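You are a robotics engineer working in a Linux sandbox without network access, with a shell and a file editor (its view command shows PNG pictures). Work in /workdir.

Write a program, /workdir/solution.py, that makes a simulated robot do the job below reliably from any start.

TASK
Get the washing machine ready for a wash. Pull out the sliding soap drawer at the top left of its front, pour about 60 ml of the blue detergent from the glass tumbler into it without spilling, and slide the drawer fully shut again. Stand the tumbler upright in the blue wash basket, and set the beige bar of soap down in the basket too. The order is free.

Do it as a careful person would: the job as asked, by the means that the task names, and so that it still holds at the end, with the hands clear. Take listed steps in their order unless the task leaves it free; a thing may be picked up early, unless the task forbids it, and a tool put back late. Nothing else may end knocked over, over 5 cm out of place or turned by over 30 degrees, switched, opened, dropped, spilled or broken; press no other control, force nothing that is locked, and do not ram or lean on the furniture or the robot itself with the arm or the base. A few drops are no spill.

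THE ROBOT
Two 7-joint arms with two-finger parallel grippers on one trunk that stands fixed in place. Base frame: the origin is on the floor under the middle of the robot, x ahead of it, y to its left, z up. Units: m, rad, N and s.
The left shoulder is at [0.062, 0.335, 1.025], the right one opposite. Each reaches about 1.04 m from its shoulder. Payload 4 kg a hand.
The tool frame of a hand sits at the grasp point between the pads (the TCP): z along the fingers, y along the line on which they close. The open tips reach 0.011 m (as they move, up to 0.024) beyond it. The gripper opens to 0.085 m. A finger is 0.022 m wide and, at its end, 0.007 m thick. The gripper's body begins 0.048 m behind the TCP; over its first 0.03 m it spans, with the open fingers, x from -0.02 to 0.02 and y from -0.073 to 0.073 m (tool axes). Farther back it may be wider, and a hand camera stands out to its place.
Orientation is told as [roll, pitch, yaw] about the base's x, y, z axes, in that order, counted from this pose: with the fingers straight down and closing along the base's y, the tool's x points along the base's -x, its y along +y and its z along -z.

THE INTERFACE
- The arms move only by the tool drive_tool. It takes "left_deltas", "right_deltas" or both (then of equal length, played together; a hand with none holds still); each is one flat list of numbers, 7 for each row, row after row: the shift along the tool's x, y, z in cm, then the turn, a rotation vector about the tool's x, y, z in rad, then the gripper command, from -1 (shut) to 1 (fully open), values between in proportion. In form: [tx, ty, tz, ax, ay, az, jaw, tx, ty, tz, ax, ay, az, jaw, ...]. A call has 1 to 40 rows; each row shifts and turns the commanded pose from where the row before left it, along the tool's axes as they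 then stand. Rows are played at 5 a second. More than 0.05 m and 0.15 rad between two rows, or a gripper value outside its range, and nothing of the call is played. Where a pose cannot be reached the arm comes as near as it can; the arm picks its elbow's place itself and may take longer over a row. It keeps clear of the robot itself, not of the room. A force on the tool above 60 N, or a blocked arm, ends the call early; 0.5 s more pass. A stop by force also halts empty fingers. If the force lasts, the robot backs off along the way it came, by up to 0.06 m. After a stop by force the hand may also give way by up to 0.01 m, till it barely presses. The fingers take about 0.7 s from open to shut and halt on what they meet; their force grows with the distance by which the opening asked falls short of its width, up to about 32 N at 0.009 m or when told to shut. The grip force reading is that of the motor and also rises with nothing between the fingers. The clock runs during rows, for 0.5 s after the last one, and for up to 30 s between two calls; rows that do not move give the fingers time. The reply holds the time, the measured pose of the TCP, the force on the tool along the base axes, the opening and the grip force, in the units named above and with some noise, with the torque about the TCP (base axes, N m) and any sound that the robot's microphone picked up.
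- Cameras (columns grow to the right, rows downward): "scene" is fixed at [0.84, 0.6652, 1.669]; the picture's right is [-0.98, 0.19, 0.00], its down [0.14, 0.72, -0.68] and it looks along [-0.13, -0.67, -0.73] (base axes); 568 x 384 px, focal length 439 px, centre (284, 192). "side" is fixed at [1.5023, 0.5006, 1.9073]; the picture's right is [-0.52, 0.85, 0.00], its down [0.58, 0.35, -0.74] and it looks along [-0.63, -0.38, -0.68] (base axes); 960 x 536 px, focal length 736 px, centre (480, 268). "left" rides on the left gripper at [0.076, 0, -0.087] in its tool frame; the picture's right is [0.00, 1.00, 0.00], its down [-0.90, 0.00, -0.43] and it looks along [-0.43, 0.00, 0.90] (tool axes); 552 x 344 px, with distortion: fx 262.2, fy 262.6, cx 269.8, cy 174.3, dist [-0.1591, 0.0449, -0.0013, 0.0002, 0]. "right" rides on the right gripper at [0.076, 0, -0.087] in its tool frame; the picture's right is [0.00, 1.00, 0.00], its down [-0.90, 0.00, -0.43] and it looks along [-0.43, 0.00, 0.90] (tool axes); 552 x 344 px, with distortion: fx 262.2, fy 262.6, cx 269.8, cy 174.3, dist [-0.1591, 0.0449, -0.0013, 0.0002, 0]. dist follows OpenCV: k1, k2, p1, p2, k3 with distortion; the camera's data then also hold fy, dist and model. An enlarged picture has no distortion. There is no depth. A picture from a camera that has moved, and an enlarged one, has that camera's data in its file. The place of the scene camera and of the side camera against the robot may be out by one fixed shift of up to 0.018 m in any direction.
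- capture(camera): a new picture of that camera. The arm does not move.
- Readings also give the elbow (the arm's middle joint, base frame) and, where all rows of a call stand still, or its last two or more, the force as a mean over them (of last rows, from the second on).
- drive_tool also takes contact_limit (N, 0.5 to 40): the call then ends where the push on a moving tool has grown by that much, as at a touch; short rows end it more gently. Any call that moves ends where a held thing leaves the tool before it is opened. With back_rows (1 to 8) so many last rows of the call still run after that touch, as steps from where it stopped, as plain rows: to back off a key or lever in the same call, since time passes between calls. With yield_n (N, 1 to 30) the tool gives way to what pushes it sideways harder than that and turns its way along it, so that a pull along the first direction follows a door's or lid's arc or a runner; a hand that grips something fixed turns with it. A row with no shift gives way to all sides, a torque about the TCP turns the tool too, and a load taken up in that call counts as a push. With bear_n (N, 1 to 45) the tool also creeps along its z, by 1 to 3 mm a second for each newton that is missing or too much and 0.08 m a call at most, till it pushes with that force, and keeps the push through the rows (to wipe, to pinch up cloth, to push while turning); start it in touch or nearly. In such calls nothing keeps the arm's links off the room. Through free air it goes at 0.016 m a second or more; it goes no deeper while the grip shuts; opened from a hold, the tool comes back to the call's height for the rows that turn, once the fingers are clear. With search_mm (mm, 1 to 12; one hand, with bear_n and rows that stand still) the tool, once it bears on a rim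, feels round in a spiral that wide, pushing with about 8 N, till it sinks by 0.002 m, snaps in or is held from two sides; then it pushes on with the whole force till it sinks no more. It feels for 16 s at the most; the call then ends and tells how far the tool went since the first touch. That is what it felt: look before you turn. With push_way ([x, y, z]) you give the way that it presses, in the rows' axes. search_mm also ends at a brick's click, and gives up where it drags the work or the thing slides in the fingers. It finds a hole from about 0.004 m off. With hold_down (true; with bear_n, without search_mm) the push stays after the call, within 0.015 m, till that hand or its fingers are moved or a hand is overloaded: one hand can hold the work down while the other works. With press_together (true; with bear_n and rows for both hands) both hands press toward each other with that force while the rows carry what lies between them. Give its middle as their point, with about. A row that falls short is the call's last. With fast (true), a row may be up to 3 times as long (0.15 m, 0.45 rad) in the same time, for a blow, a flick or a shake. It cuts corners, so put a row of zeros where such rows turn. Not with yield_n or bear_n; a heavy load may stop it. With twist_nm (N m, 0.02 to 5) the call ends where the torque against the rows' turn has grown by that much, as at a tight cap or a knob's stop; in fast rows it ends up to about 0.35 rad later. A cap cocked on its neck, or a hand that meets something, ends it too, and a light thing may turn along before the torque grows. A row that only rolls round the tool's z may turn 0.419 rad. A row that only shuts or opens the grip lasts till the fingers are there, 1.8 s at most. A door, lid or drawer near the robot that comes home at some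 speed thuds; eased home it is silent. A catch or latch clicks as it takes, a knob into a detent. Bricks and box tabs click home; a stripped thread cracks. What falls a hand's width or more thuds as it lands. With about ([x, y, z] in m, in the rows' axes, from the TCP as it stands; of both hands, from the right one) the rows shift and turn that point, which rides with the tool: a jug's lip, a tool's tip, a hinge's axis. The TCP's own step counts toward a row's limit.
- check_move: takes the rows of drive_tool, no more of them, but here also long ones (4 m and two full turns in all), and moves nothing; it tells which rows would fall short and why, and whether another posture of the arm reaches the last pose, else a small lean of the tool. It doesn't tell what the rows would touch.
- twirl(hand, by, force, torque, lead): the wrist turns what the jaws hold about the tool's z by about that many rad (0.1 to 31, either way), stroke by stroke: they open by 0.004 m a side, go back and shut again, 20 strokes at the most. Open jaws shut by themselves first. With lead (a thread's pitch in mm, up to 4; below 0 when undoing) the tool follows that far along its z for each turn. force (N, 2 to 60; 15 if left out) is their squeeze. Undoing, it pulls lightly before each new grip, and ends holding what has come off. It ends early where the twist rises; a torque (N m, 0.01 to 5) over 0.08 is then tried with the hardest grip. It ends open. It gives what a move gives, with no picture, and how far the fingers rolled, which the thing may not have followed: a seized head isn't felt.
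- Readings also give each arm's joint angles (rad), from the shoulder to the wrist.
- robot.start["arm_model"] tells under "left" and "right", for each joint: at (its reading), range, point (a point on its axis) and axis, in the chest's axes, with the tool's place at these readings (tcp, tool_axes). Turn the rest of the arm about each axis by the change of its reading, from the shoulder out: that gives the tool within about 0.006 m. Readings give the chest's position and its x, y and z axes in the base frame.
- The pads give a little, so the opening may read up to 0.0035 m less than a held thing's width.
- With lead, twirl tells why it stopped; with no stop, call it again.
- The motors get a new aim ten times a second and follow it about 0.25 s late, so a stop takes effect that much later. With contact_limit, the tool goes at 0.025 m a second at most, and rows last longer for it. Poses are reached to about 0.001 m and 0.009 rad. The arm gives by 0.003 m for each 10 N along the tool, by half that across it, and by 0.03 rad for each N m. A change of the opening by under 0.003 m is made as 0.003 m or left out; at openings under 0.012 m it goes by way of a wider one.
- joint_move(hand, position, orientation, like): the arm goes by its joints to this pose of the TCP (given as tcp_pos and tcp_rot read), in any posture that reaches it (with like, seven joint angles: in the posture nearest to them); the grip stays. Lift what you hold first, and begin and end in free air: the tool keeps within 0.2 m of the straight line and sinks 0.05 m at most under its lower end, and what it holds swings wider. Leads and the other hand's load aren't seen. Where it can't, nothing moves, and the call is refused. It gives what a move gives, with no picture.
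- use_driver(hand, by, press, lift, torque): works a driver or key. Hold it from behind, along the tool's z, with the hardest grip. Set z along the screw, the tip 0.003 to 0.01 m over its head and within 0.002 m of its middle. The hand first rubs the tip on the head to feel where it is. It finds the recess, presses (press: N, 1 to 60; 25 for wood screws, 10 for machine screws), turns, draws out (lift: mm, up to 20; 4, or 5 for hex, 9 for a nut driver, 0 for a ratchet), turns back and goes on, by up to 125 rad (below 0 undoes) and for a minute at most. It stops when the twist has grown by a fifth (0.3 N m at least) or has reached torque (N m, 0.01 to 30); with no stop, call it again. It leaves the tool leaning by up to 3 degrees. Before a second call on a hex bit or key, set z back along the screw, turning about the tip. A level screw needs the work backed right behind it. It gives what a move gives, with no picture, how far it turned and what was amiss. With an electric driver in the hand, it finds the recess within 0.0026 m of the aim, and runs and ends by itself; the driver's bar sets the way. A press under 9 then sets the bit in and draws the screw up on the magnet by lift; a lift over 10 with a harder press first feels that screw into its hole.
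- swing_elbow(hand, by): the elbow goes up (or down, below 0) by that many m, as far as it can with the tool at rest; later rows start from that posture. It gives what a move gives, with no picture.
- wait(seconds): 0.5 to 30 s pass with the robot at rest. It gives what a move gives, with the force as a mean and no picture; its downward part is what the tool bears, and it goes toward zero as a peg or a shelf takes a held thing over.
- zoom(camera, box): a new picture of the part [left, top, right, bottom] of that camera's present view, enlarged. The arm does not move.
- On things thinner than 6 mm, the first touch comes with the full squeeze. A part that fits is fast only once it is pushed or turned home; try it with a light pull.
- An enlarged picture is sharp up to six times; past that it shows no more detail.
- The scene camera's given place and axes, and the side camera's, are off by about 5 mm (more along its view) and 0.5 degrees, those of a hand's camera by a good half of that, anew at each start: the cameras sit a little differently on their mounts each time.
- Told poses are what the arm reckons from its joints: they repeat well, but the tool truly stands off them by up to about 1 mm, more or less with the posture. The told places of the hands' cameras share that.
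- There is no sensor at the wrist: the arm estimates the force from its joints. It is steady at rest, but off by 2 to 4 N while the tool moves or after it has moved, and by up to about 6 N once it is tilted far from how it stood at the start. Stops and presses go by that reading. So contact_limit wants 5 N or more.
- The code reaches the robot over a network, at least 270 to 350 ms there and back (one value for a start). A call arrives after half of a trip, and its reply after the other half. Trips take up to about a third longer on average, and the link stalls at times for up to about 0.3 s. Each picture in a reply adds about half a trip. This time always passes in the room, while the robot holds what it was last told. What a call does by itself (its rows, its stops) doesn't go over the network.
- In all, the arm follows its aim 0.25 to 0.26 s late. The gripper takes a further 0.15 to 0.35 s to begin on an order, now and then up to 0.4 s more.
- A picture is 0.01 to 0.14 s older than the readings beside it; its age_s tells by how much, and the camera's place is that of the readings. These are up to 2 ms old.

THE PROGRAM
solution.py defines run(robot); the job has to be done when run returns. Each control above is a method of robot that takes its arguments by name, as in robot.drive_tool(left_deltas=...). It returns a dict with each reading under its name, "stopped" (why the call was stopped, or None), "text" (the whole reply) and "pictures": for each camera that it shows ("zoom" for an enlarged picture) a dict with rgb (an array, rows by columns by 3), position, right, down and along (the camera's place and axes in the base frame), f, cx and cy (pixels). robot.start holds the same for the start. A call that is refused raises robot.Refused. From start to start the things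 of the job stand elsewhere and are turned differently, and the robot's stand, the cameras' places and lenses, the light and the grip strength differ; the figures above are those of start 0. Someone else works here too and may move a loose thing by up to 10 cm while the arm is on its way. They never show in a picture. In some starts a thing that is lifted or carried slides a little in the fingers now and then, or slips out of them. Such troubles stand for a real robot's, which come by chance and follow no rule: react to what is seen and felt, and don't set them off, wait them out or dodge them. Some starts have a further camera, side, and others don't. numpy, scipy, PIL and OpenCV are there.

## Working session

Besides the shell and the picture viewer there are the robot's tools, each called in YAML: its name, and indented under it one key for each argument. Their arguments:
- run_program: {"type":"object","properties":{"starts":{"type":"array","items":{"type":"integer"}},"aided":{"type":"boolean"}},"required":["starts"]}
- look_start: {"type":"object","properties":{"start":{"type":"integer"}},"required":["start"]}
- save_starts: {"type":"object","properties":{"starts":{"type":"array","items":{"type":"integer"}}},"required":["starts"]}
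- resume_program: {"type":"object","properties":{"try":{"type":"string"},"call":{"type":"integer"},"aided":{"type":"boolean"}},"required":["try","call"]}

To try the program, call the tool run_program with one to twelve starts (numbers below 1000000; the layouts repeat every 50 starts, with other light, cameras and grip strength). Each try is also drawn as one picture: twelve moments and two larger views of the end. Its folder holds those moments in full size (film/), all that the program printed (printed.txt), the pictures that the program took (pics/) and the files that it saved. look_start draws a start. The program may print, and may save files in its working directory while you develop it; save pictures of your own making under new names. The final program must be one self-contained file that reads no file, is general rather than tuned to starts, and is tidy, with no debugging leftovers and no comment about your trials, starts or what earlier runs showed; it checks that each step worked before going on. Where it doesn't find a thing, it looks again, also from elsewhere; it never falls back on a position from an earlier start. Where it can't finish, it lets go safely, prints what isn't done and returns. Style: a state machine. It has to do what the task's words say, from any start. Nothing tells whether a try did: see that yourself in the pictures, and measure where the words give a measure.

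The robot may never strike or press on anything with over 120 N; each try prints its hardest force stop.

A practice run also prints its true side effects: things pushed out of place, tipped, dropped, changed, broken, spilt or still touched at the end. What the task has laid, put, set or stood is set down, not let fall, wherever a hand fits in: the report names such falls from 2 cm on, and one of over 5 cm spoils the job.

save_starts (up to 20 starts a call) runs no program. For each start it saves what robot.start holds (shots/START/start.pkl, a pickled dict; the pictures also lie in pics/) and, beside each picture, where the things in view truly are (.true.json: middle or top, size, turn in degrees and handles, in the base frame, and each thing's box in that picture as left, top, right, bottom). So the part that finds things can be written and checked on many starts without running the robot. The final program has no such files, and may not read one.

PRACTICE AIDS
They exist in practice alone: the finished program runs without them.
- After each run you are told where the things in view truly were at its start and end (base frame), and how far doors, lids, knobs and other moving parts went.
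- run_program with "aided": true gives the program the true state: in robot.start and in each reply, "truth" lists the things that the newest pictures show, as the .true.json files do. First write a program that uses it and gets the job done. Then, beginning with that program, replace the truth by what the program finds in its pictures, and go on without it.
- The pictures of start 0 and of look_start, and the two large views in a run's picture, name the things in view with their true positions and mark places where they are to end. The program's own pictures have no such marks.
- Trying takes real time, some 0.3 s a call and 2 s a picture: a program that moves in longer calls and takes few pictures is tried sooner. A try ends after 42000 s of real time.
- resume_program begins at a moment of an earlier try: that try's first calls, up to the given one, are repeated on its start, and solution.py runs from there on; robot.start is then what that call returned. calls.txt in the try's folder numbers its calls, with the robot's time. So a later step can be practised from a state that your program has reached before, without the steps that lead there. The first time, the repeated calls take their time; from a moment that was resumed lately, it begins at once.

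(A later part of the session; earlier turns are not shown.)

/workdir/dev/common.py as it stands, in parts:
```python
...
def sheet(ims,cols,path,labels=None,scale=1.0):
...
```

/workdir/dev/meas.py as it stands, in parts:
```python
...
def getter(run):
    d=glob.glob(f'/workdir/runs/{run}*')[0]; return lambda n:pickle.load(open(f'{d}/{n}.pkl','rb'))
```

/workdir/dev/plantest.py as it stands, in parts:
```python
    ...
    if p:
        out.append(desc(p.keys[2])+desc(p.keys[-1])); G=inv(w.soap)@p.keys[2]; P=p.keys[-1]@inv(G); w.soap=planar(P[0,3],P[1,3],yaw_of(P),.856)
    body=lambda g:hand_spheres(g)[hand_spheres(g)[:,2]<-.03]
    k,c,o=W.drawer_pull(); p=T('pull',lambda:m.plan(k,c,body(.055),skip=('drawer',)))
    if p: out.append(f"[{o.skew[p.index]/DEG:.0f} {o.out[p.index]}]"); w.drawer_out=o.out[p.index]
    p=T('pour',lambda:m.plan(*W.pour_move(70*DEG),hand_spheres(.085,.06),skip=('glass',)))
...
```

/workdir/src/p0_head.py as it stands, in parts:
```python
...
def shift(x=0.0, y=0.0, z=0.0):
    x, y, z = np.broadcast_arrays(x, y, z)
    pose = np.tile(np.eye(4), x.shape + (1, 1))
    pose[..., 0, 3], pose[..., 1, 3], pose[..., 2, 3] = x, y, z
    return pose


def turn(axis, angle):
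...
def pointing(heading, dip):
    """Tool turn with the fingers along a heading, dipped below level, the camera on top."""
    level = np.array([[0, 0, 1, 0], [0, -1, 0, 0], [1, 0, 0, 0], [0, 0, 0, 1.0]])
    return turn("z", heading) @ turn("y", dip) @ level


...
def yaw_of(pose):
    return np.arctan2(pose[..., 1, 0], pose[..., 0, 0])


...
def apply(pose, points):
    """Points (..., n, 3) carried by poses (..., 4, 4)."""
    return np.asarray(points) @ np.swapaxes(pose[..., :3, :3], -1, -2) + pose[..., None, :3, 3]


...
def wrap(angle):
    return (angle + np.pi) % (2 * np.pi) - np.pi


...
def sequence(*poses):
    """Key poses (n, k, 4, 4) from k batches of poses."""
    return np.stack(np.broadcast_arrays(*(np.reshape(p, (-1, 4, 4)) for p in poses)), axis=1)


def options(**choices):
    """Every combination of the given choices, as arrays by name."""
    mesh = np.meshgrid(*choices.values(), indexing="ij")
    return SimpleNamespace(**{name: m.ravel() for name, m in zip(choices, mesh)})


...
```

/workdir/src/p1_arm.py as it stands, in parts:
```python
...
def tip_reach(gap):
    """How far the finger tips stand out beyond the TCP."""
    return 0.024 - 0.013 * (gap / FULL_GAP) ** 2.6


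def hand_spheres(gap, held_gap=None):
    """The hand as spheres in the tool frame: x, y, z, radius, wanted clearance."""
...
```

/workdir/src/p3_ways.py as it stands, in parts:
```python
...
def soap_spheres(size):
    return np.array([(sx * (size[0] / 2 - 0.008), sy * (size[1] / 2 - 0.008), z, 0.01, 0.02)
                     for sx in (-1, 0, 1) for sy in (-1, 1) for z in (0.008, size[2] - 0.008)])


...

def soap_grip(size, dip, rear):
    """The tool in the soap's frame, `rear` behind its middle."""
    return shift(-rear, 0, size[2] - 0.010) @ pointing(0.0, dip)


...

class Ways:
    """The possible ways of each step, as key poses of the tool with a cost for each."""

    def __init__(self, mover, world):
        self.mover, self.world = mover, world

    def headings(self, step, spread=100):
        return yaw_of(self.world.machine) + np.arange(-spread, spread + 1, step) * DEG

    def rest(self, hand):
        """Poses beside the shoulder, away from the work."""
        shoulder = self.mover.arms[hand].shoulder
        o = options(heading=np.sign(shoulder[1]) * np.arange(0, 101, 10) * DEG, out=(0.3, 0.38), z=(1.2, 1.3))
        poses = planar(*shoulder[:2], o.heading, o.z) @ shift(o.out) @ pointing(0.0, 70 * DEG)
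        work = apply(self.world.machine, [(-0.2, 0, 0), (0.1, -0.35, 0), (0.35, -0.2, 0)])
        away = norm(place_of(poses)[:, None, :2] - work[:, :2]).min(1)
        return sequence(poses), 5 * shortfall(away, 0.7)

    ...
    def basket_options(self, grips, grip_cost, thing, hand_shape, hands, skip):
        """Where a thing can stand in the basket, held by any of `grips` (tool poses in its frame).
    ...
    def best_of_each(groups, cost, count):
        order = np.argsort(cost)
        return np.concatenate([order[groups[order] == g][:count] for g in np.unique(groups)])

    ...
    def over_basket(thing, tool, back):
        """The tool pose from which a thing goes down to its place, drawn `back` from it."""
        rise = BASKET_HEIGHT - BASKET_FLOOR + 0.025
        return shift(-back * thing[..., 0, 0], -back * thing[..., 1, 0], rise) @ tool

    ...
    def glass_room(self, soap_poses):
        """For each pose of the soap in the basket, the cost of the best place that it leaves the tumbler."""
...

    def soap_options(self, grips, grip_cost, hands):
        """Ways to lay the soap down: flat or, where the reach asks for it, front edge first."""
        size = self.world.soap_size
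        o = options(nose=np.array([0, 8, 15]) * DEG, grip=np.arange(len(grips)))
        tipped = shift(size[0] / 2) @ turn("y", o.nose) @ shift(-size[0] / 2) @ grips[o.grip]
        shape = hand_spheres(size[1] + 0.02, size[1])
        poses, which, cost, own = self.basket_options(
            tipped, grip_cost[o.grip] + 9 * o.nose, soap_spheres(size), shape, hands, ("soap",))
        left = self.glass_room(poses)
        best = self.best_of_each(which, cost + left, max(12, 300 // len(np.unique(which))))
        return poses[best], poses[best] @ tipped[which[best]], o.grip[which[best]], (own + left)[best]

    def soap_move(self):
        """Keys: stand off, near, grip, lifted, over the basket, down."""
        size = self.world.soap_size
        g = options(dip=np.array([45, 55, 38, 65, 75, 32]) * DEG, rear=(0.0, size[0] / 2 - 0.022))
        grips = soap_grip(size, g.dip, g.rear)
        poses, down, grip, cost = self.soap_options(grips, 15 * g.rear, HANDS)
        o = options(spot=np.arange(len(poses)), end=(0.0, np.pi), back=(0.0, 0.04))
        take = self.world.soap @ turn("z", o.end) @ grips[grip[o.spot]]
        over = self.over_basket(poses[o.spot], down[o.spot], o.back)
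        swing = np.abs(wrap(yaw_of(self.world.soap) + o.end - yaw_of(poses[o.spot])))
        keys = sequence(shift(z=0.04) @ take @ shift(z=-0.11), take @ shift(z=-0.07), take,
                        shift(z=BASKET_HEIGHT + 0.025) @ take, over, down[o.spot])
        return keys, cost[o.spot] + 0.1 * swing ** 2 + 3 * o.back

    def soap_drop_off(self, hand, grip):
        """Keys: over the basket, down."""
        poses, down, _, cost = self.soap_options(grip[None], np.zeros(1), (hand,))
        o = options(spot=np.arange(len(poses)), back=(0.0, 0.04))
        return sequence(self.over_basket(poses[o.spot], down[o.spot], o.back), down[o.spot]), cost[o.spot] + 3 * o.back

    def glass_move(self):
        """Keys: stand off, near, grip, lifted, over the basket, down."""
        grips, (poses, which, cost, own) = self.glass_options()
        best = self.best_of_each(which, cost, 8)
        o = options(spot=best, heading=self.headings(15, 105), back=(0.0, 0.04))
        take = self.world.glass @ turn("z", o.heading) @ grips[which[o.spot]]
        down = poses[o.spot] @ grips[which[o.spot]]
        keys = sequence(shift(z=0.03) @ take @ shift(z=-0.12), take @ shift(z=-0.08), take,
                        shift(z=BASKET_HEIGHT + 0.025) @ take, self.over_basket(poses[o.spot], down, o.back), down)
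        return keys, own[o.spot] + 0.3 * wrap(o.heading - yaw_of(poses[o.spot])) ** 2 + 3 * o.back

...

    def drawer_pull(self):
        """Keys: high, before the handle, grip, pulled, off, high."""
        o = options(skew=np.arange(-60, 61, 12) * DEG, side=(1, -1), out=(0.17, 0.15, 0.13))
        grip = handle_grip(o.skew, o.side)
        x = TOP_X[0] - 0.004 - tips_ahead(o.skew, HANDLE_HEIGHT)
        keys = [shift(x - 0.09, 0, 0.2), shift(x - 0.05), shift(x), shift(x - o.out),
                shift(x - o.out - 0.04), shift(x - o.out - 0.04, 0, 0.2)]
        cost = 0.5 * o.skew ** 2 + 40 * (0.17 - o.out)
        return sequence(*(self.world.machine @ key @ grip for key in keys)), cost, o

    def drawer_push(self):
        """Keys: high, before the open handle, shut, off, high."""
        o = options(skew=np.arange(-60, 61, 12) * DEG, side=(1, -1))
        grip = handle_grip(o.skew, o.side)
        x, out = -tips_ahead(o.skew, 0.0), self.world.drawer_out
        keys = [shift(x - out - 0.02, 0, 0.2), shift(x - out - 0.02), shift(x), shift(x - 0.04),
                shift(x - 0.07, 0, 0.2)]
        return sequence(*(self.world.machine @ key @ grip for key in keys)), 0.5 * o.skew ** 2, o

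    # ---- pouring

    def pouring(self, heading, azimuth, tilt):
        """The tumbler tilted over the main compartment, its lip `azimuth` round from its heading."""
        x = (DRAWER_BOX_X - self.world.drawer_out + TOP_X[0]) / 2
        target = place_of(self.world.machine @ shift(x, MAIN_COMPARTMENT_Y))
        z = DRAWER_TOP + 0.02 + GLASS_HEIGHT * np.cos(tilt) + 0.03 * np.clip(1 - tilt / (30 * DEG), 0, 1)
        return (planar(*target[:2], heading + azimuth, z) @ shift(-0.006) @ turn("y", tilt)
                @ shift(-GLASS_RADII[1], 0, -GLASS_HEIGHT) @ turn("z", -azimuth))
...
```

View /workdir/start0/pics/000_side.png

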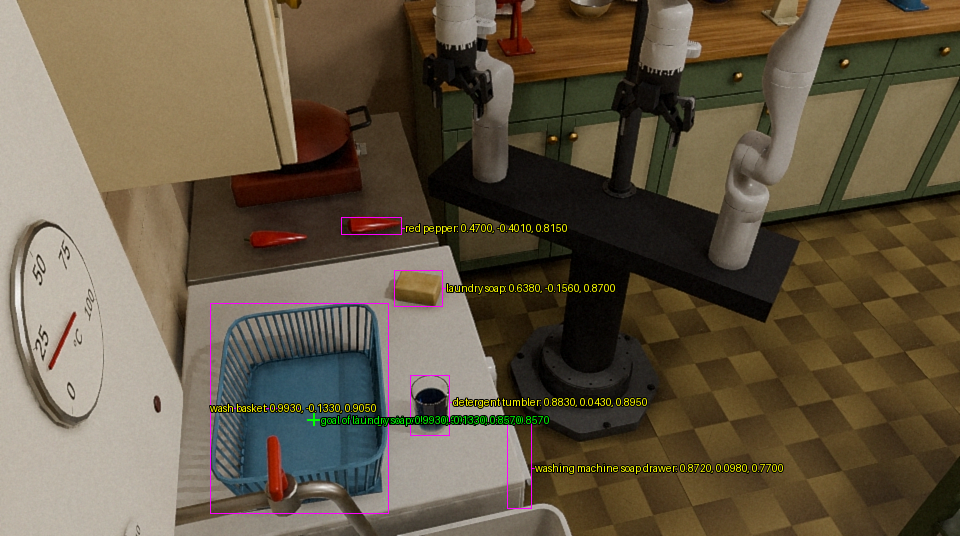

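```bash
cd /workdir/dev; cat common.py; cat meas.py; ls ../shots/1 ../shots/1/pics; nproc; free -g; (OMP_NUM_THREADS=1 timeout 550 python plantest.py $(seq 0 24) > p1.txt 2>&1 &  OMP_NUM_THREADS=1 timeout 550 python plantest.py $(seq 25 49) > p2.txt 2>&1; wait); cat p1.txt p2.txt | sed 's/ ([0-9]*s)//g' | cut -c1-330
```

```text
import pickle, json, glob, numpy as np, cv2
def load(s): return pickle.load(open(f'/workdir/shots/{s}/start.pkl','rb'))
def truth(s):
    T={}
    for f in glob.glob(f'/workdir/shots/{s}/pics/*.true.json'):
        for t in json.load(open(f))['things']: T.setdefault(t['name'],t)
    return T
def sheet(ims,cols,path,labels=None,scale=1.0):
    ims=[cv2.resize(i,None,fx=scale,fy=scale,interpolation=cv2.INTER_AREA if scale<1 else cv2.INTER_CUBIC) if scale!=1 else i.copy() for i in ims]
    h=max(i.shape[0] for i in ims); w=max(i.shape[1] for i in ims)
    rows=(len(ims)+cols-1)//cols
    S=np.zeros((rows*h,cols*w,3),np.uint8)
    for k,i in enumerate(ims):
        if i.ndim==2: i=np.dstack([i]*3)
        i=np.ascontiguousarray(i)
        if labels: cv2.putText(i,str(labels[k]),(3,16),cv2.FONT_HERSHEY_SIMPLEX,0.55,(255,255,0),2)
        S[k//cols*h:k//cols*h+i.shape[0],k%cols*w:k%cols*w+i.shape[1]]=i
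    cv2.imwrite(path,S[...,::-1])
from common import *
from libx import *
np.set_printoptions(precision=4,suppress=True,linewidth=200)
def rays(pic,uv):
    uv=np.atleast_2d(np.array(uv,float))
    K=np.array([[pic['f'],0,pic['cx']],[0,pic.get('fy',pic['f']),pic['cy']],[0,0,1]])
    d=pic.get('dist'); d=np.zeros(5) if d is None else np.array(d,float)
    n=cv2.undistortPointsIter(uv[:,None],K,d,None,None,(3,50,1e-9))[:,0]
    r=n[:,:1]*pic['right']+n[:,1:]*pic['down']+pic['along']; return r/np.linalg.norm(r,axis=1,keepdims=True)
def tri(*obs):
    A=np.zeros((3,3)); b=np.zeros(3)
    for pic,uv in obs:
        r=rays(pic,uv)[0]; P=np.eye(3)-np.outer(r,r); A+=P; b+=P@pic['position']
    return np.linalg.solve(A,b)
def onz(pic,uv,z):
    r=rays(pic,uv); return pic['position']+r*((z-pic['position'][2])/r[:,2:])
def rectify(pic,o,a,b,ra,rb,res,grid=0.02):
    A=np.arange(ra[0],ra[1],res*np.sign(ra[1]-ra[0])); B=np.arange(rb[0],rb[1],res*np.sign(rb[1]-rb[0]))
    P=o+A[None,:,None]*a+B[:,None,None]*b
    uv=proj(pic,P.reshape(-1,3)).reshape(len(B),len(A),2).astype(np.float32)
    im=cv2.remap(pic['rgb'],uv[...,0],uv[...,1],cv2.INTER_CUBIC)
    if grid:
        for g in np.arange(np.ceil(min(ra)/grid),max(ra)/grid)*grid:
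            x=int(round(abs(g-ra[0])/res)); im[::6,min(x,im.shape[1]-1)]=(255,0,0); cv2.putText(im,'%d'%round(g*1000),(x+1,im.shape[0]-4),0,.35,(0,255,255),1)
        for g in np.arange(np.ceil(min(rb)/grid),max(rb)/grid)*grid:
            y=int(round(abs(g-rb[0])/res)); im[min(y,im.shape[0]-1),::6]=(255,0,0); cv2.putText(im,'%d'%round(g*1000),(1,y-2),0,.35,(0,255,255),1)
    return im
def getter(run):
    d=glob.glob(f'/workdir/runs/{run}*')[0]; return lambda n:pickle.load(open(f'{d}/{n}.pkl','rb'))
../shots/1:
pics
start.pkl

../shots/1/pics:
000_left.json
000_left.png
000_left.true.json
000_right.json
000_right.png
000_right.true.json
000_scene.json
000_scene.png
000_scene.true.json
000_side.json
000_side.png
000_side.true.json
2
               total        used        free      shared  buff/cache   available
Mem:               3           0           3           0           0           3
Swap:              0           0           0
0 rest l 0.2 rest r 0.2v soap r 4.0v [hd -26 dip 45][hd 40 dip 45] pull l 0.2 [-12 0.17] pour l 0.3 here l 0.1 [hd 30 dip 20][22 az -20] aside l 0.4 [ 0.14 -0.2 ] push l 0.2 glass r 2.2v [hd 60 dip 32][hd 70 dip 32]
1 rest l 0.2 rest r 0.2 soap FAIL no place in the basket is within reach pull FAIL no clear way for the arm pour r 0.3v here r 0.1 [hd 30 dip 20][30 az -20] aside r 0.1 [0.14 0.04] push l 0.8v glass l 2.0 [hd -45 dip 32][hd -10 dip 32]
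2 rest l 0.2 rest r 0.2v soap r 0.2v [hd 1 dip 65][hd 40 dip 65] pull l 0.2 [-12 0.17] pour l 0.3 here l 0.1 [hd 30 dip 20][30 az -10] aside l 0.4 [ 0.14 -0.2 ] push l 0.2 glass r 0.2v [hd 45 dip 45][hd 50 dip 45]
3 rest l 0.2 rest r 0.2v soap r 0.2v [hd 101 dip 38][hd 60 dip 38] pull l 0.2 [-12 0.17] pour l 0.3 here l 0.1 [hd 30 dip 20][22 az -20] aside l 0.4 [ 0.14 -0.2 ] push l 0.2 glass r 0.2v [hd 30 dip 45][hd 30 dip 45]
4 rest l 0.2 rest r 0.2v soap r 1.7v [hd 124 dip 38][hd 30 dip 38] pull l 0.2 [-12 0.17] pour l 0.3 here l 0.1 [hd 30 dip 20][30 az -10] aside l 0.4 [ 0.14 -0.2 ] push l 0.2 glass r 0.6v [hd 60 dip 32][hd 60 dip 32]
5 rest l 0.3 rest r 0.2 soap r 3.5v [hd 48 dip 32][hd 20 dip 32] pull FAIL no clear way for the arm pour r 0.4v here r 0.2 [hd 45 dip 20][30 az -20] aside r 0.1 [0.14 0.04] push l 1.0v glass l 0.2 [hd -45 dip 45][hd -40 dip 45]
6 rest l 0.2 rest r 0.2v soap r 0.2v [hd 22 dip 55][hd 40 dip 55] pull l 0.2 [-12 0.17] pour l 0.3 here l 0.1 [hd 30 dip 20][30 az -10] aside l 0.4 [ 0.14 -0.2 ] push l 0.2 glass r 0.2v [hd 30 dip 38][hd 30 dip 38]
7 rest l 0.2 rest r 1.4v soap r 1.3v [hd 180 dip 32][hd 90 dip 32] pull l 0.4 [36 0.17] pour r 0.3v here r 0.0 [hd 15 dip 20][15 az 0] aside r 0.1 [0.14 0.04] push l 0.4 glass r 0.3v [hd 45 dip 38][hd 40 dip 38]
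8 rest l 0.2 rest r 0.2v soap r 0.2v [hd -9 dip 55][hd 40 dip 55] pull l 0.2 [-12 0.17] pour l 0.3 here l 0.1 [hd 30 dip 20][30 az -10] aside l 0.4 [ 0.11 -0.17] push l 0.2 glass r 0.2v [hd 45 dip 45][hd 50 dip 45]
9 rest l 0.2 rest r 0.2v soap r 0.2v [hd 130 dip 38][hd 80 dip 38] pull l 0.2 [-12 0.17] pour l 0.3 here l 0.1 [hd 30 dip 20][22 az -20] aside l 0.4 [ 0.14 -0.2 ] push l 0.2 glass r 0.2v [hd 60 dip 32][hd 60 dip 32]
10 rest l 0.2 rest r 0.2v soap r 0.3v [hd 129 dip 45][hd 60 dip 45] pull l 0.2 [-12 0.17] pour l 0.3 here l 0.1 [hd 30 dip 20][30 az -10] aside l 0.4 [ 0.14 -0.2 ] push l 0.2 glass r 0.2v [hd 30 dip 45][hd 30 dip 45]
11 rest l 0.2 rest r 0.2v soap r 1.3v [hd 148 dip 45][hd 40 dip 45] pull l 0.2 [-12 0.17] pour l 0.3 here l 0.1 [hd 30 dip 20][30 az -10] aside l 0.4 [ 0.14 -0.2 ] push l 0.2 glass r 0.5v [hd 60 dip 32][hd 60 dip 32]
12 rest l 0.2 rest r 0.2v soap r 0.2v [hd 50 dip 55][hd 50 dip 55] pull l 0.2 [-12 0.17] pour l 0.3 here l 0.1 [hd 30 dip 20][30 az -10] aside l 0.4 [ 0.14 -0.2 ] push l 0.2 glass r 0.1v [hd 45 dip 55][hd 50 dip 55]
13 rest l 0.2 rest r 0.2v soap r 0.2v [hd 13 dip 55][hd 40 dip 55] pull l 0.2 [-12 0.17] pour l 0.3 here l 0.1 [hd 30 dip 20][30 az -10] aside l 0.4 [ 0.14 -0.2 ] push l 0.2 glass r 0.2v [hd 45 dip 45][hd 50 dip 45]
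14 rest l 0.1 rest r 1.5v soap r 1.3v [hd 180 dip 65][hd 50 dip 65] pull r 0.3v [24 0.17] pour r 0.2v here r 0.0 [hd 15 dip 20][15 az 0] aside r 0.1 [0.14 0.04] push r 0.3v glass r 0.1v [hd 75 dip 32][hd 70 dip 32]
15 rest l 0.2 rest r 0.2v soap r 0.2v [hd 15 dip 55][hd 40 dip 55] pull l 0.2 [-12 0.17] pour l 0.3 here l 0.1 [hd 30 dip 20][30 az -10] aside l 0.4 [ 0.14 -0.2 ] push l 0.2 glass r 0.2v [hd 45 dip 45][hd 50 dip 45]
16 rest l 0.2 rest r 0.2v soap r 1.9v [hd 123 dip 38][hd 60 dip 38] pull l 0.2 [-12 0.17] pour l 0.3 here l 0.1 [hd 30 dip 20][30 az -10] aside l 0.4 [ 0.14 -0.2 ] push l 0.2 glass r 0.8v [hd 60 dip 32][hd 40 dip 32]
17 rest l 0.2 rest r 0.2v soap l 0.4 [hd -36 dip 45][hd 10 dip 45] pull l 0.2 [-12 0.17] pour l 0.3 here l 0.1 [hd 30 dip 20][30 az -10] aside l 0.4 [ 0.11 -0.17] push l 0.2 glass r 0.2v [hd 45 dip 45][hd 40 dip 45]
18 rest l 0.2 rest r 0.2v soap r 4.0v [hd 90 dip 45][hd 60 dip 45] pull l 0.2 [-12 0.17] pour l 0.3 here l 0.1 [hd 30 dip 20][30 az -10] aside l 0.4 [ 0.14 -0.2 ] push l 0.2 glass r 2.3v [hd 60 dip 32][hd 40 dip 32]
19 rest l 0.2 rest r 1.5v soap r 0.7 [hd -13 dip 45][hd 50 dip 45] pull r 0.4v [36 0.17] pour r 0.3v here r 0.1 [hd 30 dip 20][22 az -10] aside r 0.1 [0.14 0.04] push r 0.4v glass r 0.2v [hd 30 dip 45][hd 20 dip 45]
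20 rest l 0.2 rest r 0.2v soap r 0.2v [hd 0 dip 38][hd 20 dip 38] pull l 0.2 [-12 0.17] pour l 0.3 here l 0.1 [hd 30 dip 20][30 az -10] aside l 0.4 [ 0.14 -0.17] push l 0.2 glass r 0.2v [hd 45 dip 45][hd 50 dip 45]
21 rest l 0.3 rest r 0.2 soap r 1.9v [hd 66 dip 38][hd 30 dip 38] pull FAIL no clear way for the arm pour r 0.4v here r 0.1 [hd 0 dip 20][7 az -10] aside r 0.1 [0.14 0.04] push l 1.0v glass l 0.3 [hd 30 dip 38][hd 20 dip 38]
22 rest l 0.2 rest r 0.2v soap r 0.2v [hd 123 dip 38][hd 80 dip 38] pull l 0.2 [-12 0.17] pour l 0.3 here l 0.1 [hd 30 dip 20][30 az -10] aside l 0.4 [ 0.14 -0.2 ] push l 0.2 glass r 0.2v [hd 45 dip 45][hd 50 dip 45]
23 rest l 0.2 rest r 0.1v soap r 0.2v [hd -5 dip 65][hd 40 dip 65] pull l 0.2 [-12 0.17] pour l 0.3 here l 0.1 [hd 30 dip 20][22 az -20] aside l 0.4 [ 0.11 -0.2 ] push l 0.2 glass r 0.1v [hd 45 dip 55][hd 50 dip 55]
24 rest l 0.2 rest r 0.2v soap r 0.2v [hd 37 dip 55][hd 40 dip 55] pull l 0.2 [-12 0.17] pour l 0.3 here l 0.1 [hd 30 dip 20][22 az -10] aside l 0.4 [ 0.14 -0.17] push l 0.2 glass r 0.2v [hd 45 dip 45][hd 50 dip 45]
25 rest l 0.2 rest r 0.2v soap r 0.2v [hd 0 dip 45][hd 30 dip 45] pull l 0.3 [0 0.17] pour l 0.3 here l 0.1 [hd 30 dip 20][30 az -20] aside l 0.4 [ 0.14 -0.23] push l 0.2 glass r 0.2v [hd 75 dip 32][hd 50 dip 32]
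26 rest l 0.2 rest r 0.2v soap r 0.2v [hd 28 dip 55][hd 30 dip 55] pull l 0.2 [-12 0.17] pour l 0.3 here l 0.1 [hd 30 dip 20][22 az -20] aside l 0.4 [ 0.14 -0.2 ] push l 0.2 glass r 0.2v [hd 45 dip 45][hd 50 dip 45]
27 rest l 0.2 rest r 0.2v soap r 0.2v [hd 9 dip 45][hd 30 dip 45] pull l 0.2 [-12 0.17] pour l 0.3 here l 0.1 [hd 30 dip 20][30 az -10] aside l 0.4 [ 0.14 -0.17] push l 0.2 glass r 0.2v [hd 45 dip 45][hd 50 dip 45]
28 rest l 0.2 rest r 0.2v soap r 0.4v [hd 106 dip 45][hd 80 dip 45] pull l 0.2 [-12 0.17] pour l 0.3 here l 0.1 [hd 30 dip 20][30 az -10] aside l 0.4 [ 0.14 -0.2 ] push l 0.2 glass r 0.3v [hd 60 dip 32][hd 50 dip 32]
29 rest l 0.2 rest r 0.2v soap r 0.2v [hd 11 dip 55][hd 40 dip 55] pull l 0.2 [-12 0.17] pour l 0.3 here l 0.1 [hd 30 dip 20][30 az -10] aside l 0.4 [ 0.14 -0.2 ] push l 0.2 glass r 0.2v [hd 45 dip 45][hd 50 dip 45]
30 rest l 0.3 rest r 0.2 soap r 0.3 [hd 48 dip 45][hd 40 dip 45] pull FAIL no clear way for the arm pour r 0.4v here r 0.1 [hd 0 dip 20][7 az -10] aside r 0.1 [0.14 0.04] push l 1.0v glass l 0.3 [hd -45 dip 38][hd -30 dip 38]
31 rest l 2.5 rest r 0.1 soap l 0.2 [hd -58 dip 65][hd 0 dip 65] pull l 2.0 [0 0.15] pour l 0.5 here l 0.0 [hd -15 dip 20][-15 az 0] aside l 0.1 [0.14 0.04] push l 1.0 glass l 0.1 [hd 15 dip 55][hd 20 dip 55]
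32 rest l 0.2 rest r 0.2v soap r 0.2v [hd 94 dip 55][hd 50 dip 55] pull l 0.2 [-12 0.17] pour l 0.3 here l 0.1 [hd 30 dip 20][30 az -10] aside l 0.4 [ 0.14 -0.2 ] push l 0.2 glass r 0.2v [hd 30 dip 38][hd 30 dip 38]
33 rest l 0.3 rest r 0.2 soap l 0.5 [hd 2 dip 45][hd -20 dip 45] pull FAIL no clear way for the arm pour r 0.4v here r 0.2 [hd 45 dip 20][38 az -20] aside r 0.1 [0.14 0.04] push l 1.0 glass l 0.3 [hd -45 dip 38][hd -30 dip 38]
34 rest l 0.2 rest r 0.2v soap r 0.2v [hd 6 dip 55][hd 40 dip 55] pull l 0.2 [-12 0.17] pour l 0.3 here l 0.1 [hd 30 dip 20][22 az -20] aside l 0.4 [ 0.14 -0.2 ] push l 0.2 glass r 0.2v [hd 45 dip 45][hd 50 dip 45]
35 rest l 0.2 rest r 0.2v soap r 0.2v [hd 53 dip 55][hd 50 dip 55] pull l 0.2 [-12 0.17] pour l 0.3 here l 0.1 [hd 30 dip 20][30 az -10] aside l 0.4 [ 0.14 -0.2 ] push l 0.2 glass r 0.2v [hd 60 dip 45][hd 50 dip 45]
36 rest l 0.2 rest r 0.2v soap r 0.1v [hd 77 dip 55][hd 60 dip 55] pull l 0.2 [-12 0.17] pour l 0.3 here l 0.1 [hd 30 dip 20][22 az -10] aside l 0.4 [ 0.14 -0.2 ] push l 0.2 glass r 0.2v [hd 60 dip 32][hd 50 dip 32]
37 rest l 0.2 rest r 0.1v soap r 1.0v [hd 154 dip 55][hd 60 dip 55] pull l 0.2 [0 0.17] pour l 0.4 here l 0.2 [hd 15 dip 20][0 az -20] aside l 0.5 [ 0.14 -0.26] push l 0.2 glass r 0.2v [hd 30 dip 45][hd 30 dip 45]
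38 rest l 0.2 rest r 0.2v soap r 0.2v [hd 0 dip 55][hd 50 dip 55] pull l 0.2 [-12 0.17] pour l 0.3 here l 0.1 [hd 30 dip 20][30 az -10] aside l 0.6 [ 0.09 -0.17] push l 0.2 glass r 0.2v [hd 45 dip 55][hd 50 dip 55]
39 rest l 0.2 rest r 0.2v soap r 0.5v [hd 0 dip 45][hd 30 dip 45] pull l 0.2 [-12 0.17] pour l 0.3 here l 0.1 [hd 30 dip 20][30 az -10] aside l 0.4 [ 0.14 -0.2 ] push l 0.2 glass r 0.4v [hd 90 dip 32][hd 70 dip 32]
40 rest l 0.2 rest r 0.2v soap r 1.4v [hd 92 dip 45][hd 50 dip 45] pull l 0.2 [-12 0.17] pour l 0.3 here l 0.1 [hd 30 dip 20][30 az -10] aside l 0.4 [ 0.14 -0.2 ] push l 0.2 glass r 0.5v [hd 60 dip 32][hd 60 dip 32]
41 rest l 2.5 rest r 0.1 soap l 0.1 [hd 36 dip 65][hd 30 dip 65] pull l 2.0 [0 0.15] pour l 0.5 here l 0.0 [hd -15 dip 20][-15 az 0] aside l 0.1 [0.14 0.04] push l 1.0 glass l 0.1 [hd 15 dip 45][hd 20 dip 45]
42 rest l 0.2 rest r 0.2v soap r 0.3v [hd 115 dip 65][hd 60 dip 65] pull l 0.2 [-12 0.17] pour l 0.3 here l 0.1 [hd 30 dip 20][30 az -10] aside l 0.4 [ 0.14 -0.2 ] push l 0.2 glass r 0.2v [hd 60 dip 45][hd 60 dip 45]
43 rest l 0.3 rest r 0.2 soap l 0.3 [hd -88 dip 38][hd -40 dip 38] pull FAIL no clear way for the arm pour r 0.4v here r 0.2 [hd 45 dip 20][38 az -20] aside r 0.1 [0.14 0.04] push l 1.0v glass l 0.1 [hd -15 dip 55][hd -10 dip 55]
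44 rest l 0.2 rest r 0.2v soap r 0.4v [hd 68 dip 55][hd 40 dip 55] pull l 0.2 [0 0.17] pour l 0.3 here l 0.1 [hd 30 dip 20][30 az -20] aside l 0.4 [ 0.14 -0.23] push l 0.2 glass r 0.3v [hd 60 dip 32][hd 50 dip 32]
45 rest l 0.2 rest r 0.2v soap r 0.2v [hd 0 dip 38][hd 20 dip 38] pull l 0.2 [0 0.17] pour l 0.3 here l 0.1 [hd 30 dip 20][30 az -20] aside l 0.5 [ 0.11 -0.23] push l 0.2 glass r 0.1v [hd 60 dip 55][hd 60 dip 55]
46 rest l 0.2 rest r 0.2v soap r 0.4v [hd 140 dip 55][hd 50 dip 55] pull l 0.2 [-12 0.17] pour l 0.3 here l 0.1 [hd 30 dip 20][22 az -20] aside l 0.4 [ 0.14 -0.2 ] push l 0.2 glass r 0.2v [hd 45 dip 45][hd 40 dip 45]
47 rest l 0.2 rest r 0.2v soap r 0.2v [hd 100 dip 55][hd 60 dip 55] pull l 0.2 [-12 0.17] pour l 0.3 here l 0.1 [hd 30 dip 20][30 az -10] aside l 0.4 [ 0.14 -0.2 ] push l 0.2 glass r 0.2v [hd 30 dip 38][hd 40 dip 38]
48 rest l 0.2 rest r 0.2v soap r 13.9v [hd 75 dip 38][hd 60 dip 38] pull l 0.2 [-12 0.17] pour l 0.3 here l 0.1 [hd 30 dip 20][30 az -10] aside l 0.4 [ 0.14 -0.2 ] push l 0.2 glass r 5.7v [hd 90 dip 32][hd 70 dip 32]
49 rest l 0.2 rest r 0.2v soap r 0.2v [hd 11 dip 55][hd 40 dip 55] pull l 0.2 [0 0.17] pour l 0.3 here l 0.1 [hd 30 dip 20][30 az -20] aside l 0.5 [ 0.14 -0.23] push l 0.2 glass r 0.2v [hd 30 dip 55][hd 50 dip 55]
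```

```bash
cd /workdir/dev; ls ../runs/005_start0 ../runs/006_start0 ../runs/007_start0 ../runs/009_start0; cat > t1.py <<'E'
from meas import *
g=getter('005'); ims=[g(n)['rgb'] for n in ('f0','f1','f2','top2')]
g=getter('006'); ims+=[g(n)['rgb'] for n in ('d0','d1')]
sheet(ims,2,'a.png',scale=1.3)
E
python t1.py
```

```text
../runs/005_start0:
calls.txt
f0.pkl
f1.pkl
f2.pkl
f3.pkl
f4.pkl
film
film.png
log.pkl
pics
printed.txt
solution.py
top0.pkl
top1.pkl
top2.pkl
up0.pkl
up1.pkl

../runs/006_start0:
calls.txt
d0.pkl
d1.pkl
d2.pkl
d2_full.pkl
d3.pkl
d3_full.pkl
film
film.png
h0.pkl
h1.pkl
pics
printed.txt
solution.py
t0.pkl
t0_full.pkl
t1.pkl
t1_full.pkl

../runs/007_start0:
calls.txt
d1.pkl
film
film.png
g0.pkl
g1.pkl
g2.pkl
g3.pkl
p40.pkl
p50.pkl
p58.pkl
p66.pkl
p70.pkl
pics
printed.txt
s58.pkl
s58_full.pkl
s66.pkl
s66_full.pkl
s70.pkl
s70_full.pkl
solution.py
t0.pkl
t0_full.pkl
t1.pkl
t1_full.pkl
w0.pkl
w1.pkl
w2.pkl

../runs/009_start0:
a.pkl
a_full.pkl
b.pkl
b_full.pkl
c.pkl
c_full.pkl
calls.txt
d.pkl
d_full.pkl
film
film.png
pics
printed.txt
solution.py
```

View /workdir/dev/a.png

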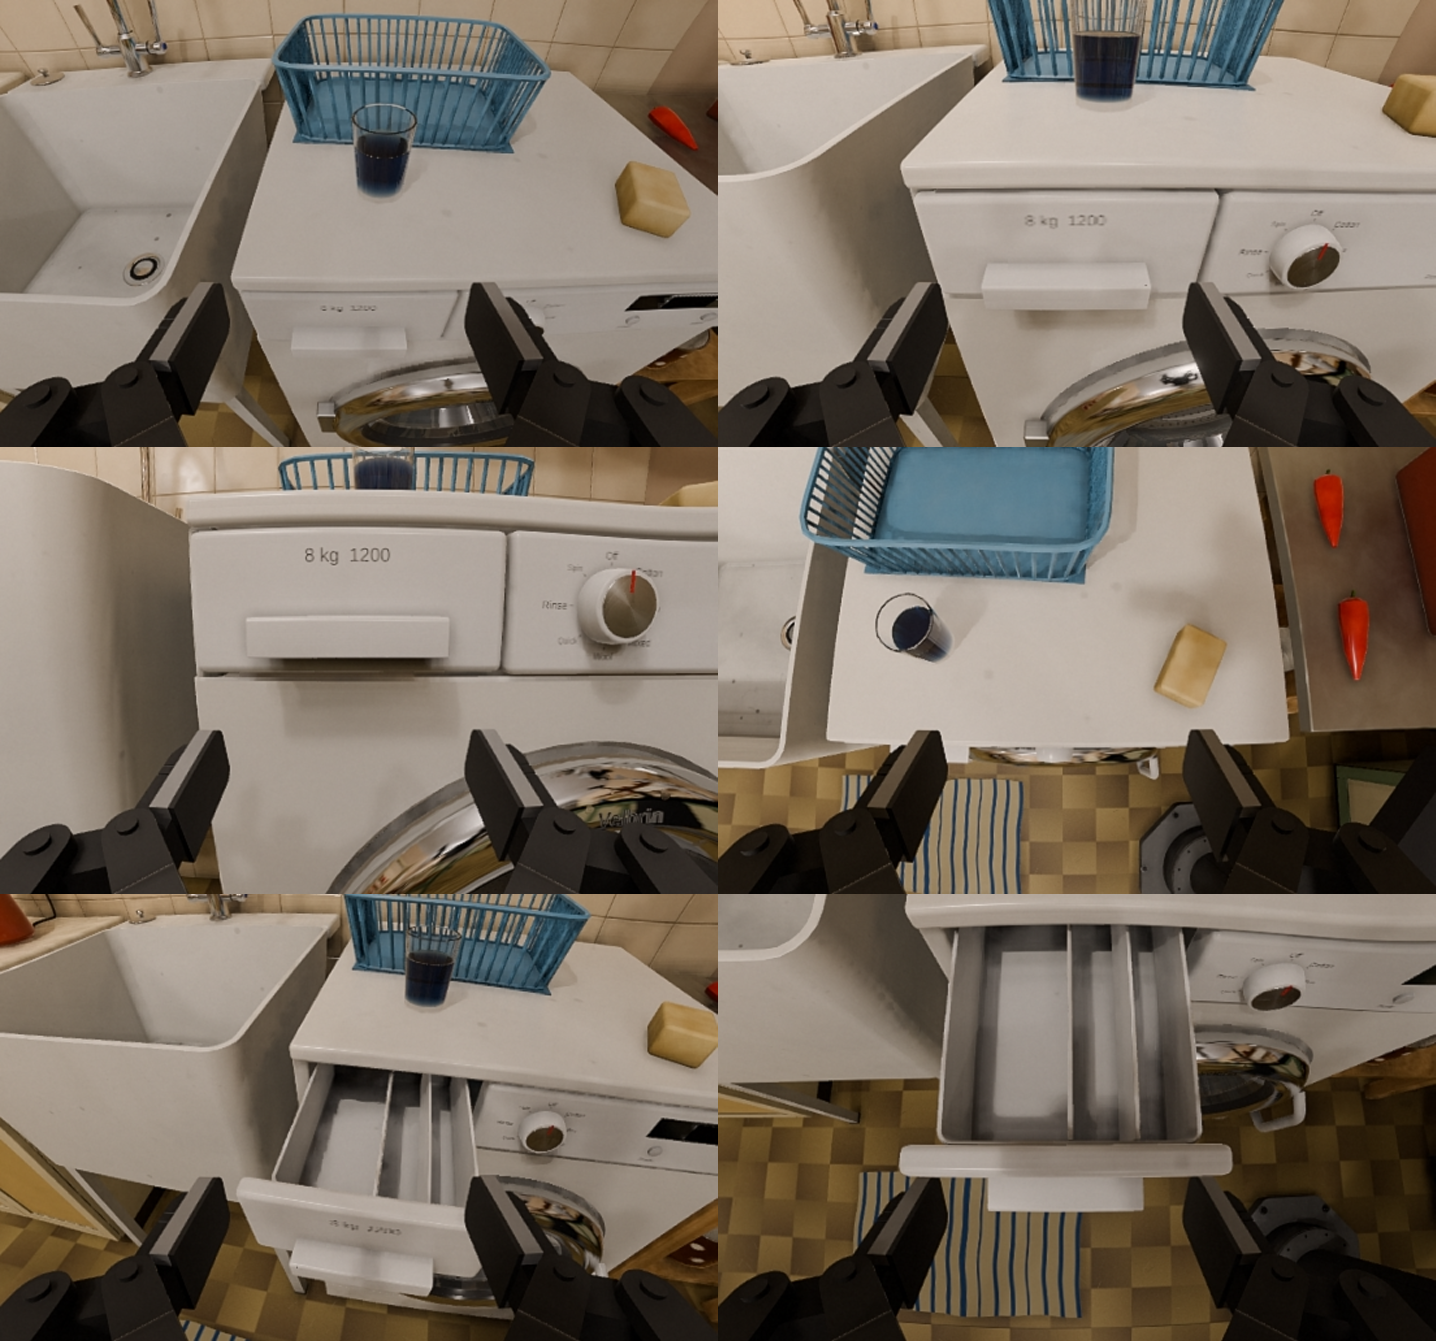

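```bash
cd /workdir; python - <<'E'
import re
p='src/p3_ways.py'; s=open(p).read()
a=s.index('def soap_grip'); b=s.index('class Ways')
s=s[:a]+'''def soap_grip(size, dip, rear, depth):
    """The tool in the soap's frame, `rear` behind its middle and `depth` under its top."""
    return shift(-rear, 0, size[2] - depth) @ pointing(0.0, dip)


def handle_grip(skew, dip, camera_side):
    """Fingers that close up and down, their pads' ends at the handle's height."""
    return shift(z=HANDLE_Z) @ pointing(skew, dip) @ turn("z", camera_side * np.pi / 2) @ shift(z=-0.014)


def tips_x(tool, gap):
    """How far along x the finger tips reach."""
    corners = [(x, y * (gap / 2 + 0.007), tip_reach(gap)) for x in (-0.011, 0.011) for y in (-1, 1)]
    return apply(tool, corners)[..., 0].max(-1)


def with_tips_at(x, tool, gap):
    return shift(x - tips_x(tool, gap)) @ tool


'''+s[b:]
a=s.index('    def soap_options'); b=s.index('    def glass_move')
s=s[:a]+'''    def soap_options(self, grips, grip_cost, hands):
        """Ways to lay the soap down: on the floor or, at the end of the reach, just over it."""
        size = self.world.soap_size
        o = options(short=np.arange(4), grip=np.arange(len(grips)))
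        raised = shift(z=np.array([0, 0.007, 0.014, 0.03])[o.short]) @ grips[o.grip]
        shape = hand_spheres(size[1] + 0.02, size[1])
        poses, which, cost, own = self.basket_options(
            raised, grip_cost[o.grip] + np.array([0, 2, 3, 12])[o.short], soap_spheres(size), shape, hands, ("soap",))
        left = self.glass_room(poses)
        best = self.best_of_each(which, cost + left, max(12, 300 // len(np.unique(which))))
        return poses[best], poses[best] @ raised[which[best]], o.grip[which[best]], (own + left)[best]

    def soap_move(self):
        """Keys: stand off, near, grip, lifted, over the basket, down."""
        size = self.world.soap_size
        g = options(dip=np.array([45, 55, 38, 65, 75, 32]) * DEG, rear=(0.0, size[0] / 2 - 0.025), depth=(0.010, 0.002))
        grips = soap_grip(size, g.dip, g.rear, g.depth)
        poses, down, grip, cost = self.soap_options(grips, 15 * g.rear + 60 * (0.010 - g.depth), HANDS)
        o = options(spot=np.arange(len(poses)), end=(0.0, np.pi), back=(0.0, 0.04))
        take = self.world.soap @ turn("z", o.end) @ grips[grip[o.spot]]
        over = self.over_basket(poses[o.spot], poses[o.spot] @ grips[grip[o.spot]], o.back)
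        swing = np.abs(wrap(yaw_of(self.world.soap) + o.end - yaw_of(poses[o.spot])))
        keys = sequence(shift(z=0.04) @ take @ shift(z=-0.11), take @ shift(z=-0.07), take,
                        shift(z=BASKET_HEIGHT + 0.025) @ take, over, down[o.spot])
        return keys, cost[o.spot] + 0.1 * swing ** 2 + 3 * o.back

    def soap_drop_off(self, hand, grip):
        """Keys: over the basket, down."""
        poses, down, _, cost = self.soap_options(grip[None], np.zeros(1), (hand,))
        o = options(spot=np.arange(len(poses)), back=(0.0, 0.04))
        over = self.over_basket(poses[o.spot], poses[o.spot] @ grip, o.back)
        return sequence(over, down[o.spot]), cost[o.spot] + 3 * o.back

'''+s[b:]
a=s.index('    def drawer_pull'); b=s.index('    # ---- pouring')
s=s[:a]+'''    def drawer_pull(self):
        """Keys: high, before the handle, grip, pulled, off, high."""
        o = options(skew=np.arange(-48, 49, 12) * DEG, dip=np.array([0, 10, 16, 22]) * DEG, side=(1, -1),
                    out=(0.17, 0.15, 0.13))
        grip = with_tips_at(TOP_X[0] - 0.004, handle_grip(o.skew, o.dip, o.side), HANDLE_HEIGHT + 0.01 * o.dip.max())
        keys = [shift(-0.09, 0, 0.2), shift(-0.05), shift(), shift(-o.out),
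                shift(-o.out - 0.035), shift(-o.out - 0.035, 0, 0.2)]
        cost = 0.7 * o.skew ** 2 + 3 * o.dip + 40 * (0.17 - o.out)
        return sequence(*(self.world.machine @ key @ grip for key in keys)), cost, o

    def drawer_push(self):
        """Keys: high, before the open handle, shut, off, high."""
        o = options(skew=np.arange(-48, 49, 12) * DEG, dip=np.array([0, 10, 16, 22]) * DEG, side=(1, -1))
        grip, out = with_tips_at(0.0, handle_grip(o.skew, o.dip, o.side), 0.0), self.world.drawer_out
        keys = [shift(-out - 0.02, 0, 0.2), shift(-out - 0.02), shift(), shift(-0.04), shift(-0.07, 0, 0.2)]
        return sequence(*(self.world.machine @ key @ grip for key in keys)), 0.7 * o.skew ** 2 + 2 * o.dip, o

'''+s[b:]
s=s.replace("HANDLE_HEIGHT + 0.01 * o.dip.max())","0.03)")
s=s.replace("heading=np.sign(shoulder[1]) * np.arange(0, 101, 10) * DEG","heading=np.sign(shoulder[1]) * np.arange(-20, 111, 10) * DEG")
open(p,'w').write(s)
p='dev/plantest.py'; s=open(p).read()
s=s.replace("{o.skew[p.index]/DEG:.0f} {o.out","{o.skew[p.index]/DEG:.0f} d{o.dip[p.index]/DEG:.0f} {o.out").replace("G=inv(w.soap)@p.keys[2]; P=p.keys[-1]@inv(G);","G=inv(w.soap)@p.keys[2]; P=p.keys[-1]@inv(G); out.append(f'drop {P[2,3]-.856:.3f} gz {G[2,3]:.3f}');")
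open(p,'w').write(s)
E
cd dev; cat > pt.sh <<'E'
#!/bin/bash
a=("$@"); n=$((${#a[@]}/2))
OMP_NUM_THREADS=1 timeout 550 python plantest.py ${a[@]:0:$n} > p1.txt 2>&1 &  OMP_NUM_THREADS=1 timeout 550 python plantest.py ${a[@]:$n} > p2.txt 2>&1; wait; cat p1.txt p2.txt | cut -c1-420
E
chmod +x pt.sh; ./pt.sh 0 1 5 21 48 18 31 7
```

```text
0 rest l 0.2 (0s) rest r 0.2v (0s) soap r 3.7v (1s) [hd -26 dip 32][hd 60 dip 32] drop 0.000 gz 0.038 pull l 0.2 (0s) [0 d0 0.17] pour l 0.3 (0s) here l 0.1 (0s) [hd 30 dip 20][22 az -20] aside l 0.4 (0s) [ 0.14 -0.2 ] push l 0.2 (0s) glass r 0.4v (0s) [hd 60 dip 32][hd 40 dip 32]
1 rest l 0.2 (0s) rest r 0.2 (0s) soap l 10.0v (1s) [hd -77 dip 38][hd -10 dip 38] drop 0.007 gz 0.038 pull l 1.4 (0s) [36 d16 0.17] pour r 0.3 (1s) here r 0.1 (0s) [hd -15 dip 20][0 az 0] aside r 0.1 (0s) [0.14 0.04] push l 1.2 (0s) glass l 2.4 (0s) [hd -45 dip 32][hd -20 dip 32]
5 rest l 0.2 (0s) rest r 0.2 (0s) soap FAIL no clear way for the arm pull l 2.2 (0s) [48 d22 0.17] pour r 0.3v (1s) here r 0.1 (0s) [hd 0 dip 20][15 az 0] aside r 0.1 (0s) [0.14 0.04] push l 2.0 (0s) glass l 0.2 (1s) [hd -30 dip 45][hd -10 dip 45]
21 rest l 0.3 (0s) rest r 0.2 (0s) soap r 1.9v (1s) [hd 66 dip 38][hd 20 dip 38] drop 0.000 gz 0.030 pull l 2.2 (0s) [48 d22 0.17] pour r 0.3v (1s) here r 0.1 (0s) [hd 0 dip 20][15 az 0] aside r 0.1 (0s) [0.14 0.04] push l 2.0 (0s) glass l 0.3 (0s) [hd 30 dip 38][hd 20 dip 38]
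48 rest l 0.2 (0s) rest r 0.2v (0s) soap r 11.9v (1s) [hd 75 dip 38][hd 60 dip 38] drop 0.007 gz 0.038 pull l 0.2 (0s) [0 d0 0.17] pour l 0.3 (0s) here l 0.1 (0s) [hd 30 dip 20][30 az -10] aside l 0.4 (0s) [ 0.14 -0.2 ] push l 0.2 (0s) glass r 5.9v (0s) [hd 90 dip 32][hd 70 dip 32]
18 rest l 0.2 (0s) rest r 0.2v (0s) soap r 4.0v (1s) [hd 90 dip 38][hd 60 dip 38] drop 0.000 gz 0.038 pull l 0.2 (0s) [0 d0 0.17] pour l 0.3 (0s) here l 0.1 (0s) [hd 30 dip 20][30 az -10] aside l 0.4 (0s) [ 0.14 -0.2 ] push l 0.2 (0s) glass r 2.3v (1s) [hd 60 dip 32][hd 40 dip 32]
31 rest l 2.1 (0s) rest r 0.1 (0s) soap l 0.3 (2s) [hd -58 dip 55][hd 0 dip 55] drop 0.000 gz 0.030 pull l 1.4 (0s) [-12 d22 0.17] pour l 0.5 (0s) here l 0.0 (0s) [hd -15 dip 20][-15 az 0] aside l 0.1 (0s) [0.14 0.04] push l 1.1 (0s) glass l 0.1 (1s) [hd 15 dip 55][hd 20 dip 55]
7 rest l 0.2 (0s) rest r 1.1v (0s) soap r 1.4v (3s) [hd 180 dip 32][hd 80 dip 32] drop 0.000 gz 0.030 pull l 0.5 (0s) [36 d0 0.17] pour r 0.3v (1s) here r 0.0 (0s) [hd 15 dip 20][15 az 0] aside r 0.1 (0s) [0.14 0.04] push l 0.4 (0s) glass r 0.2v (1s) [hd 45 dip 38][hd 40 dip 38]
```

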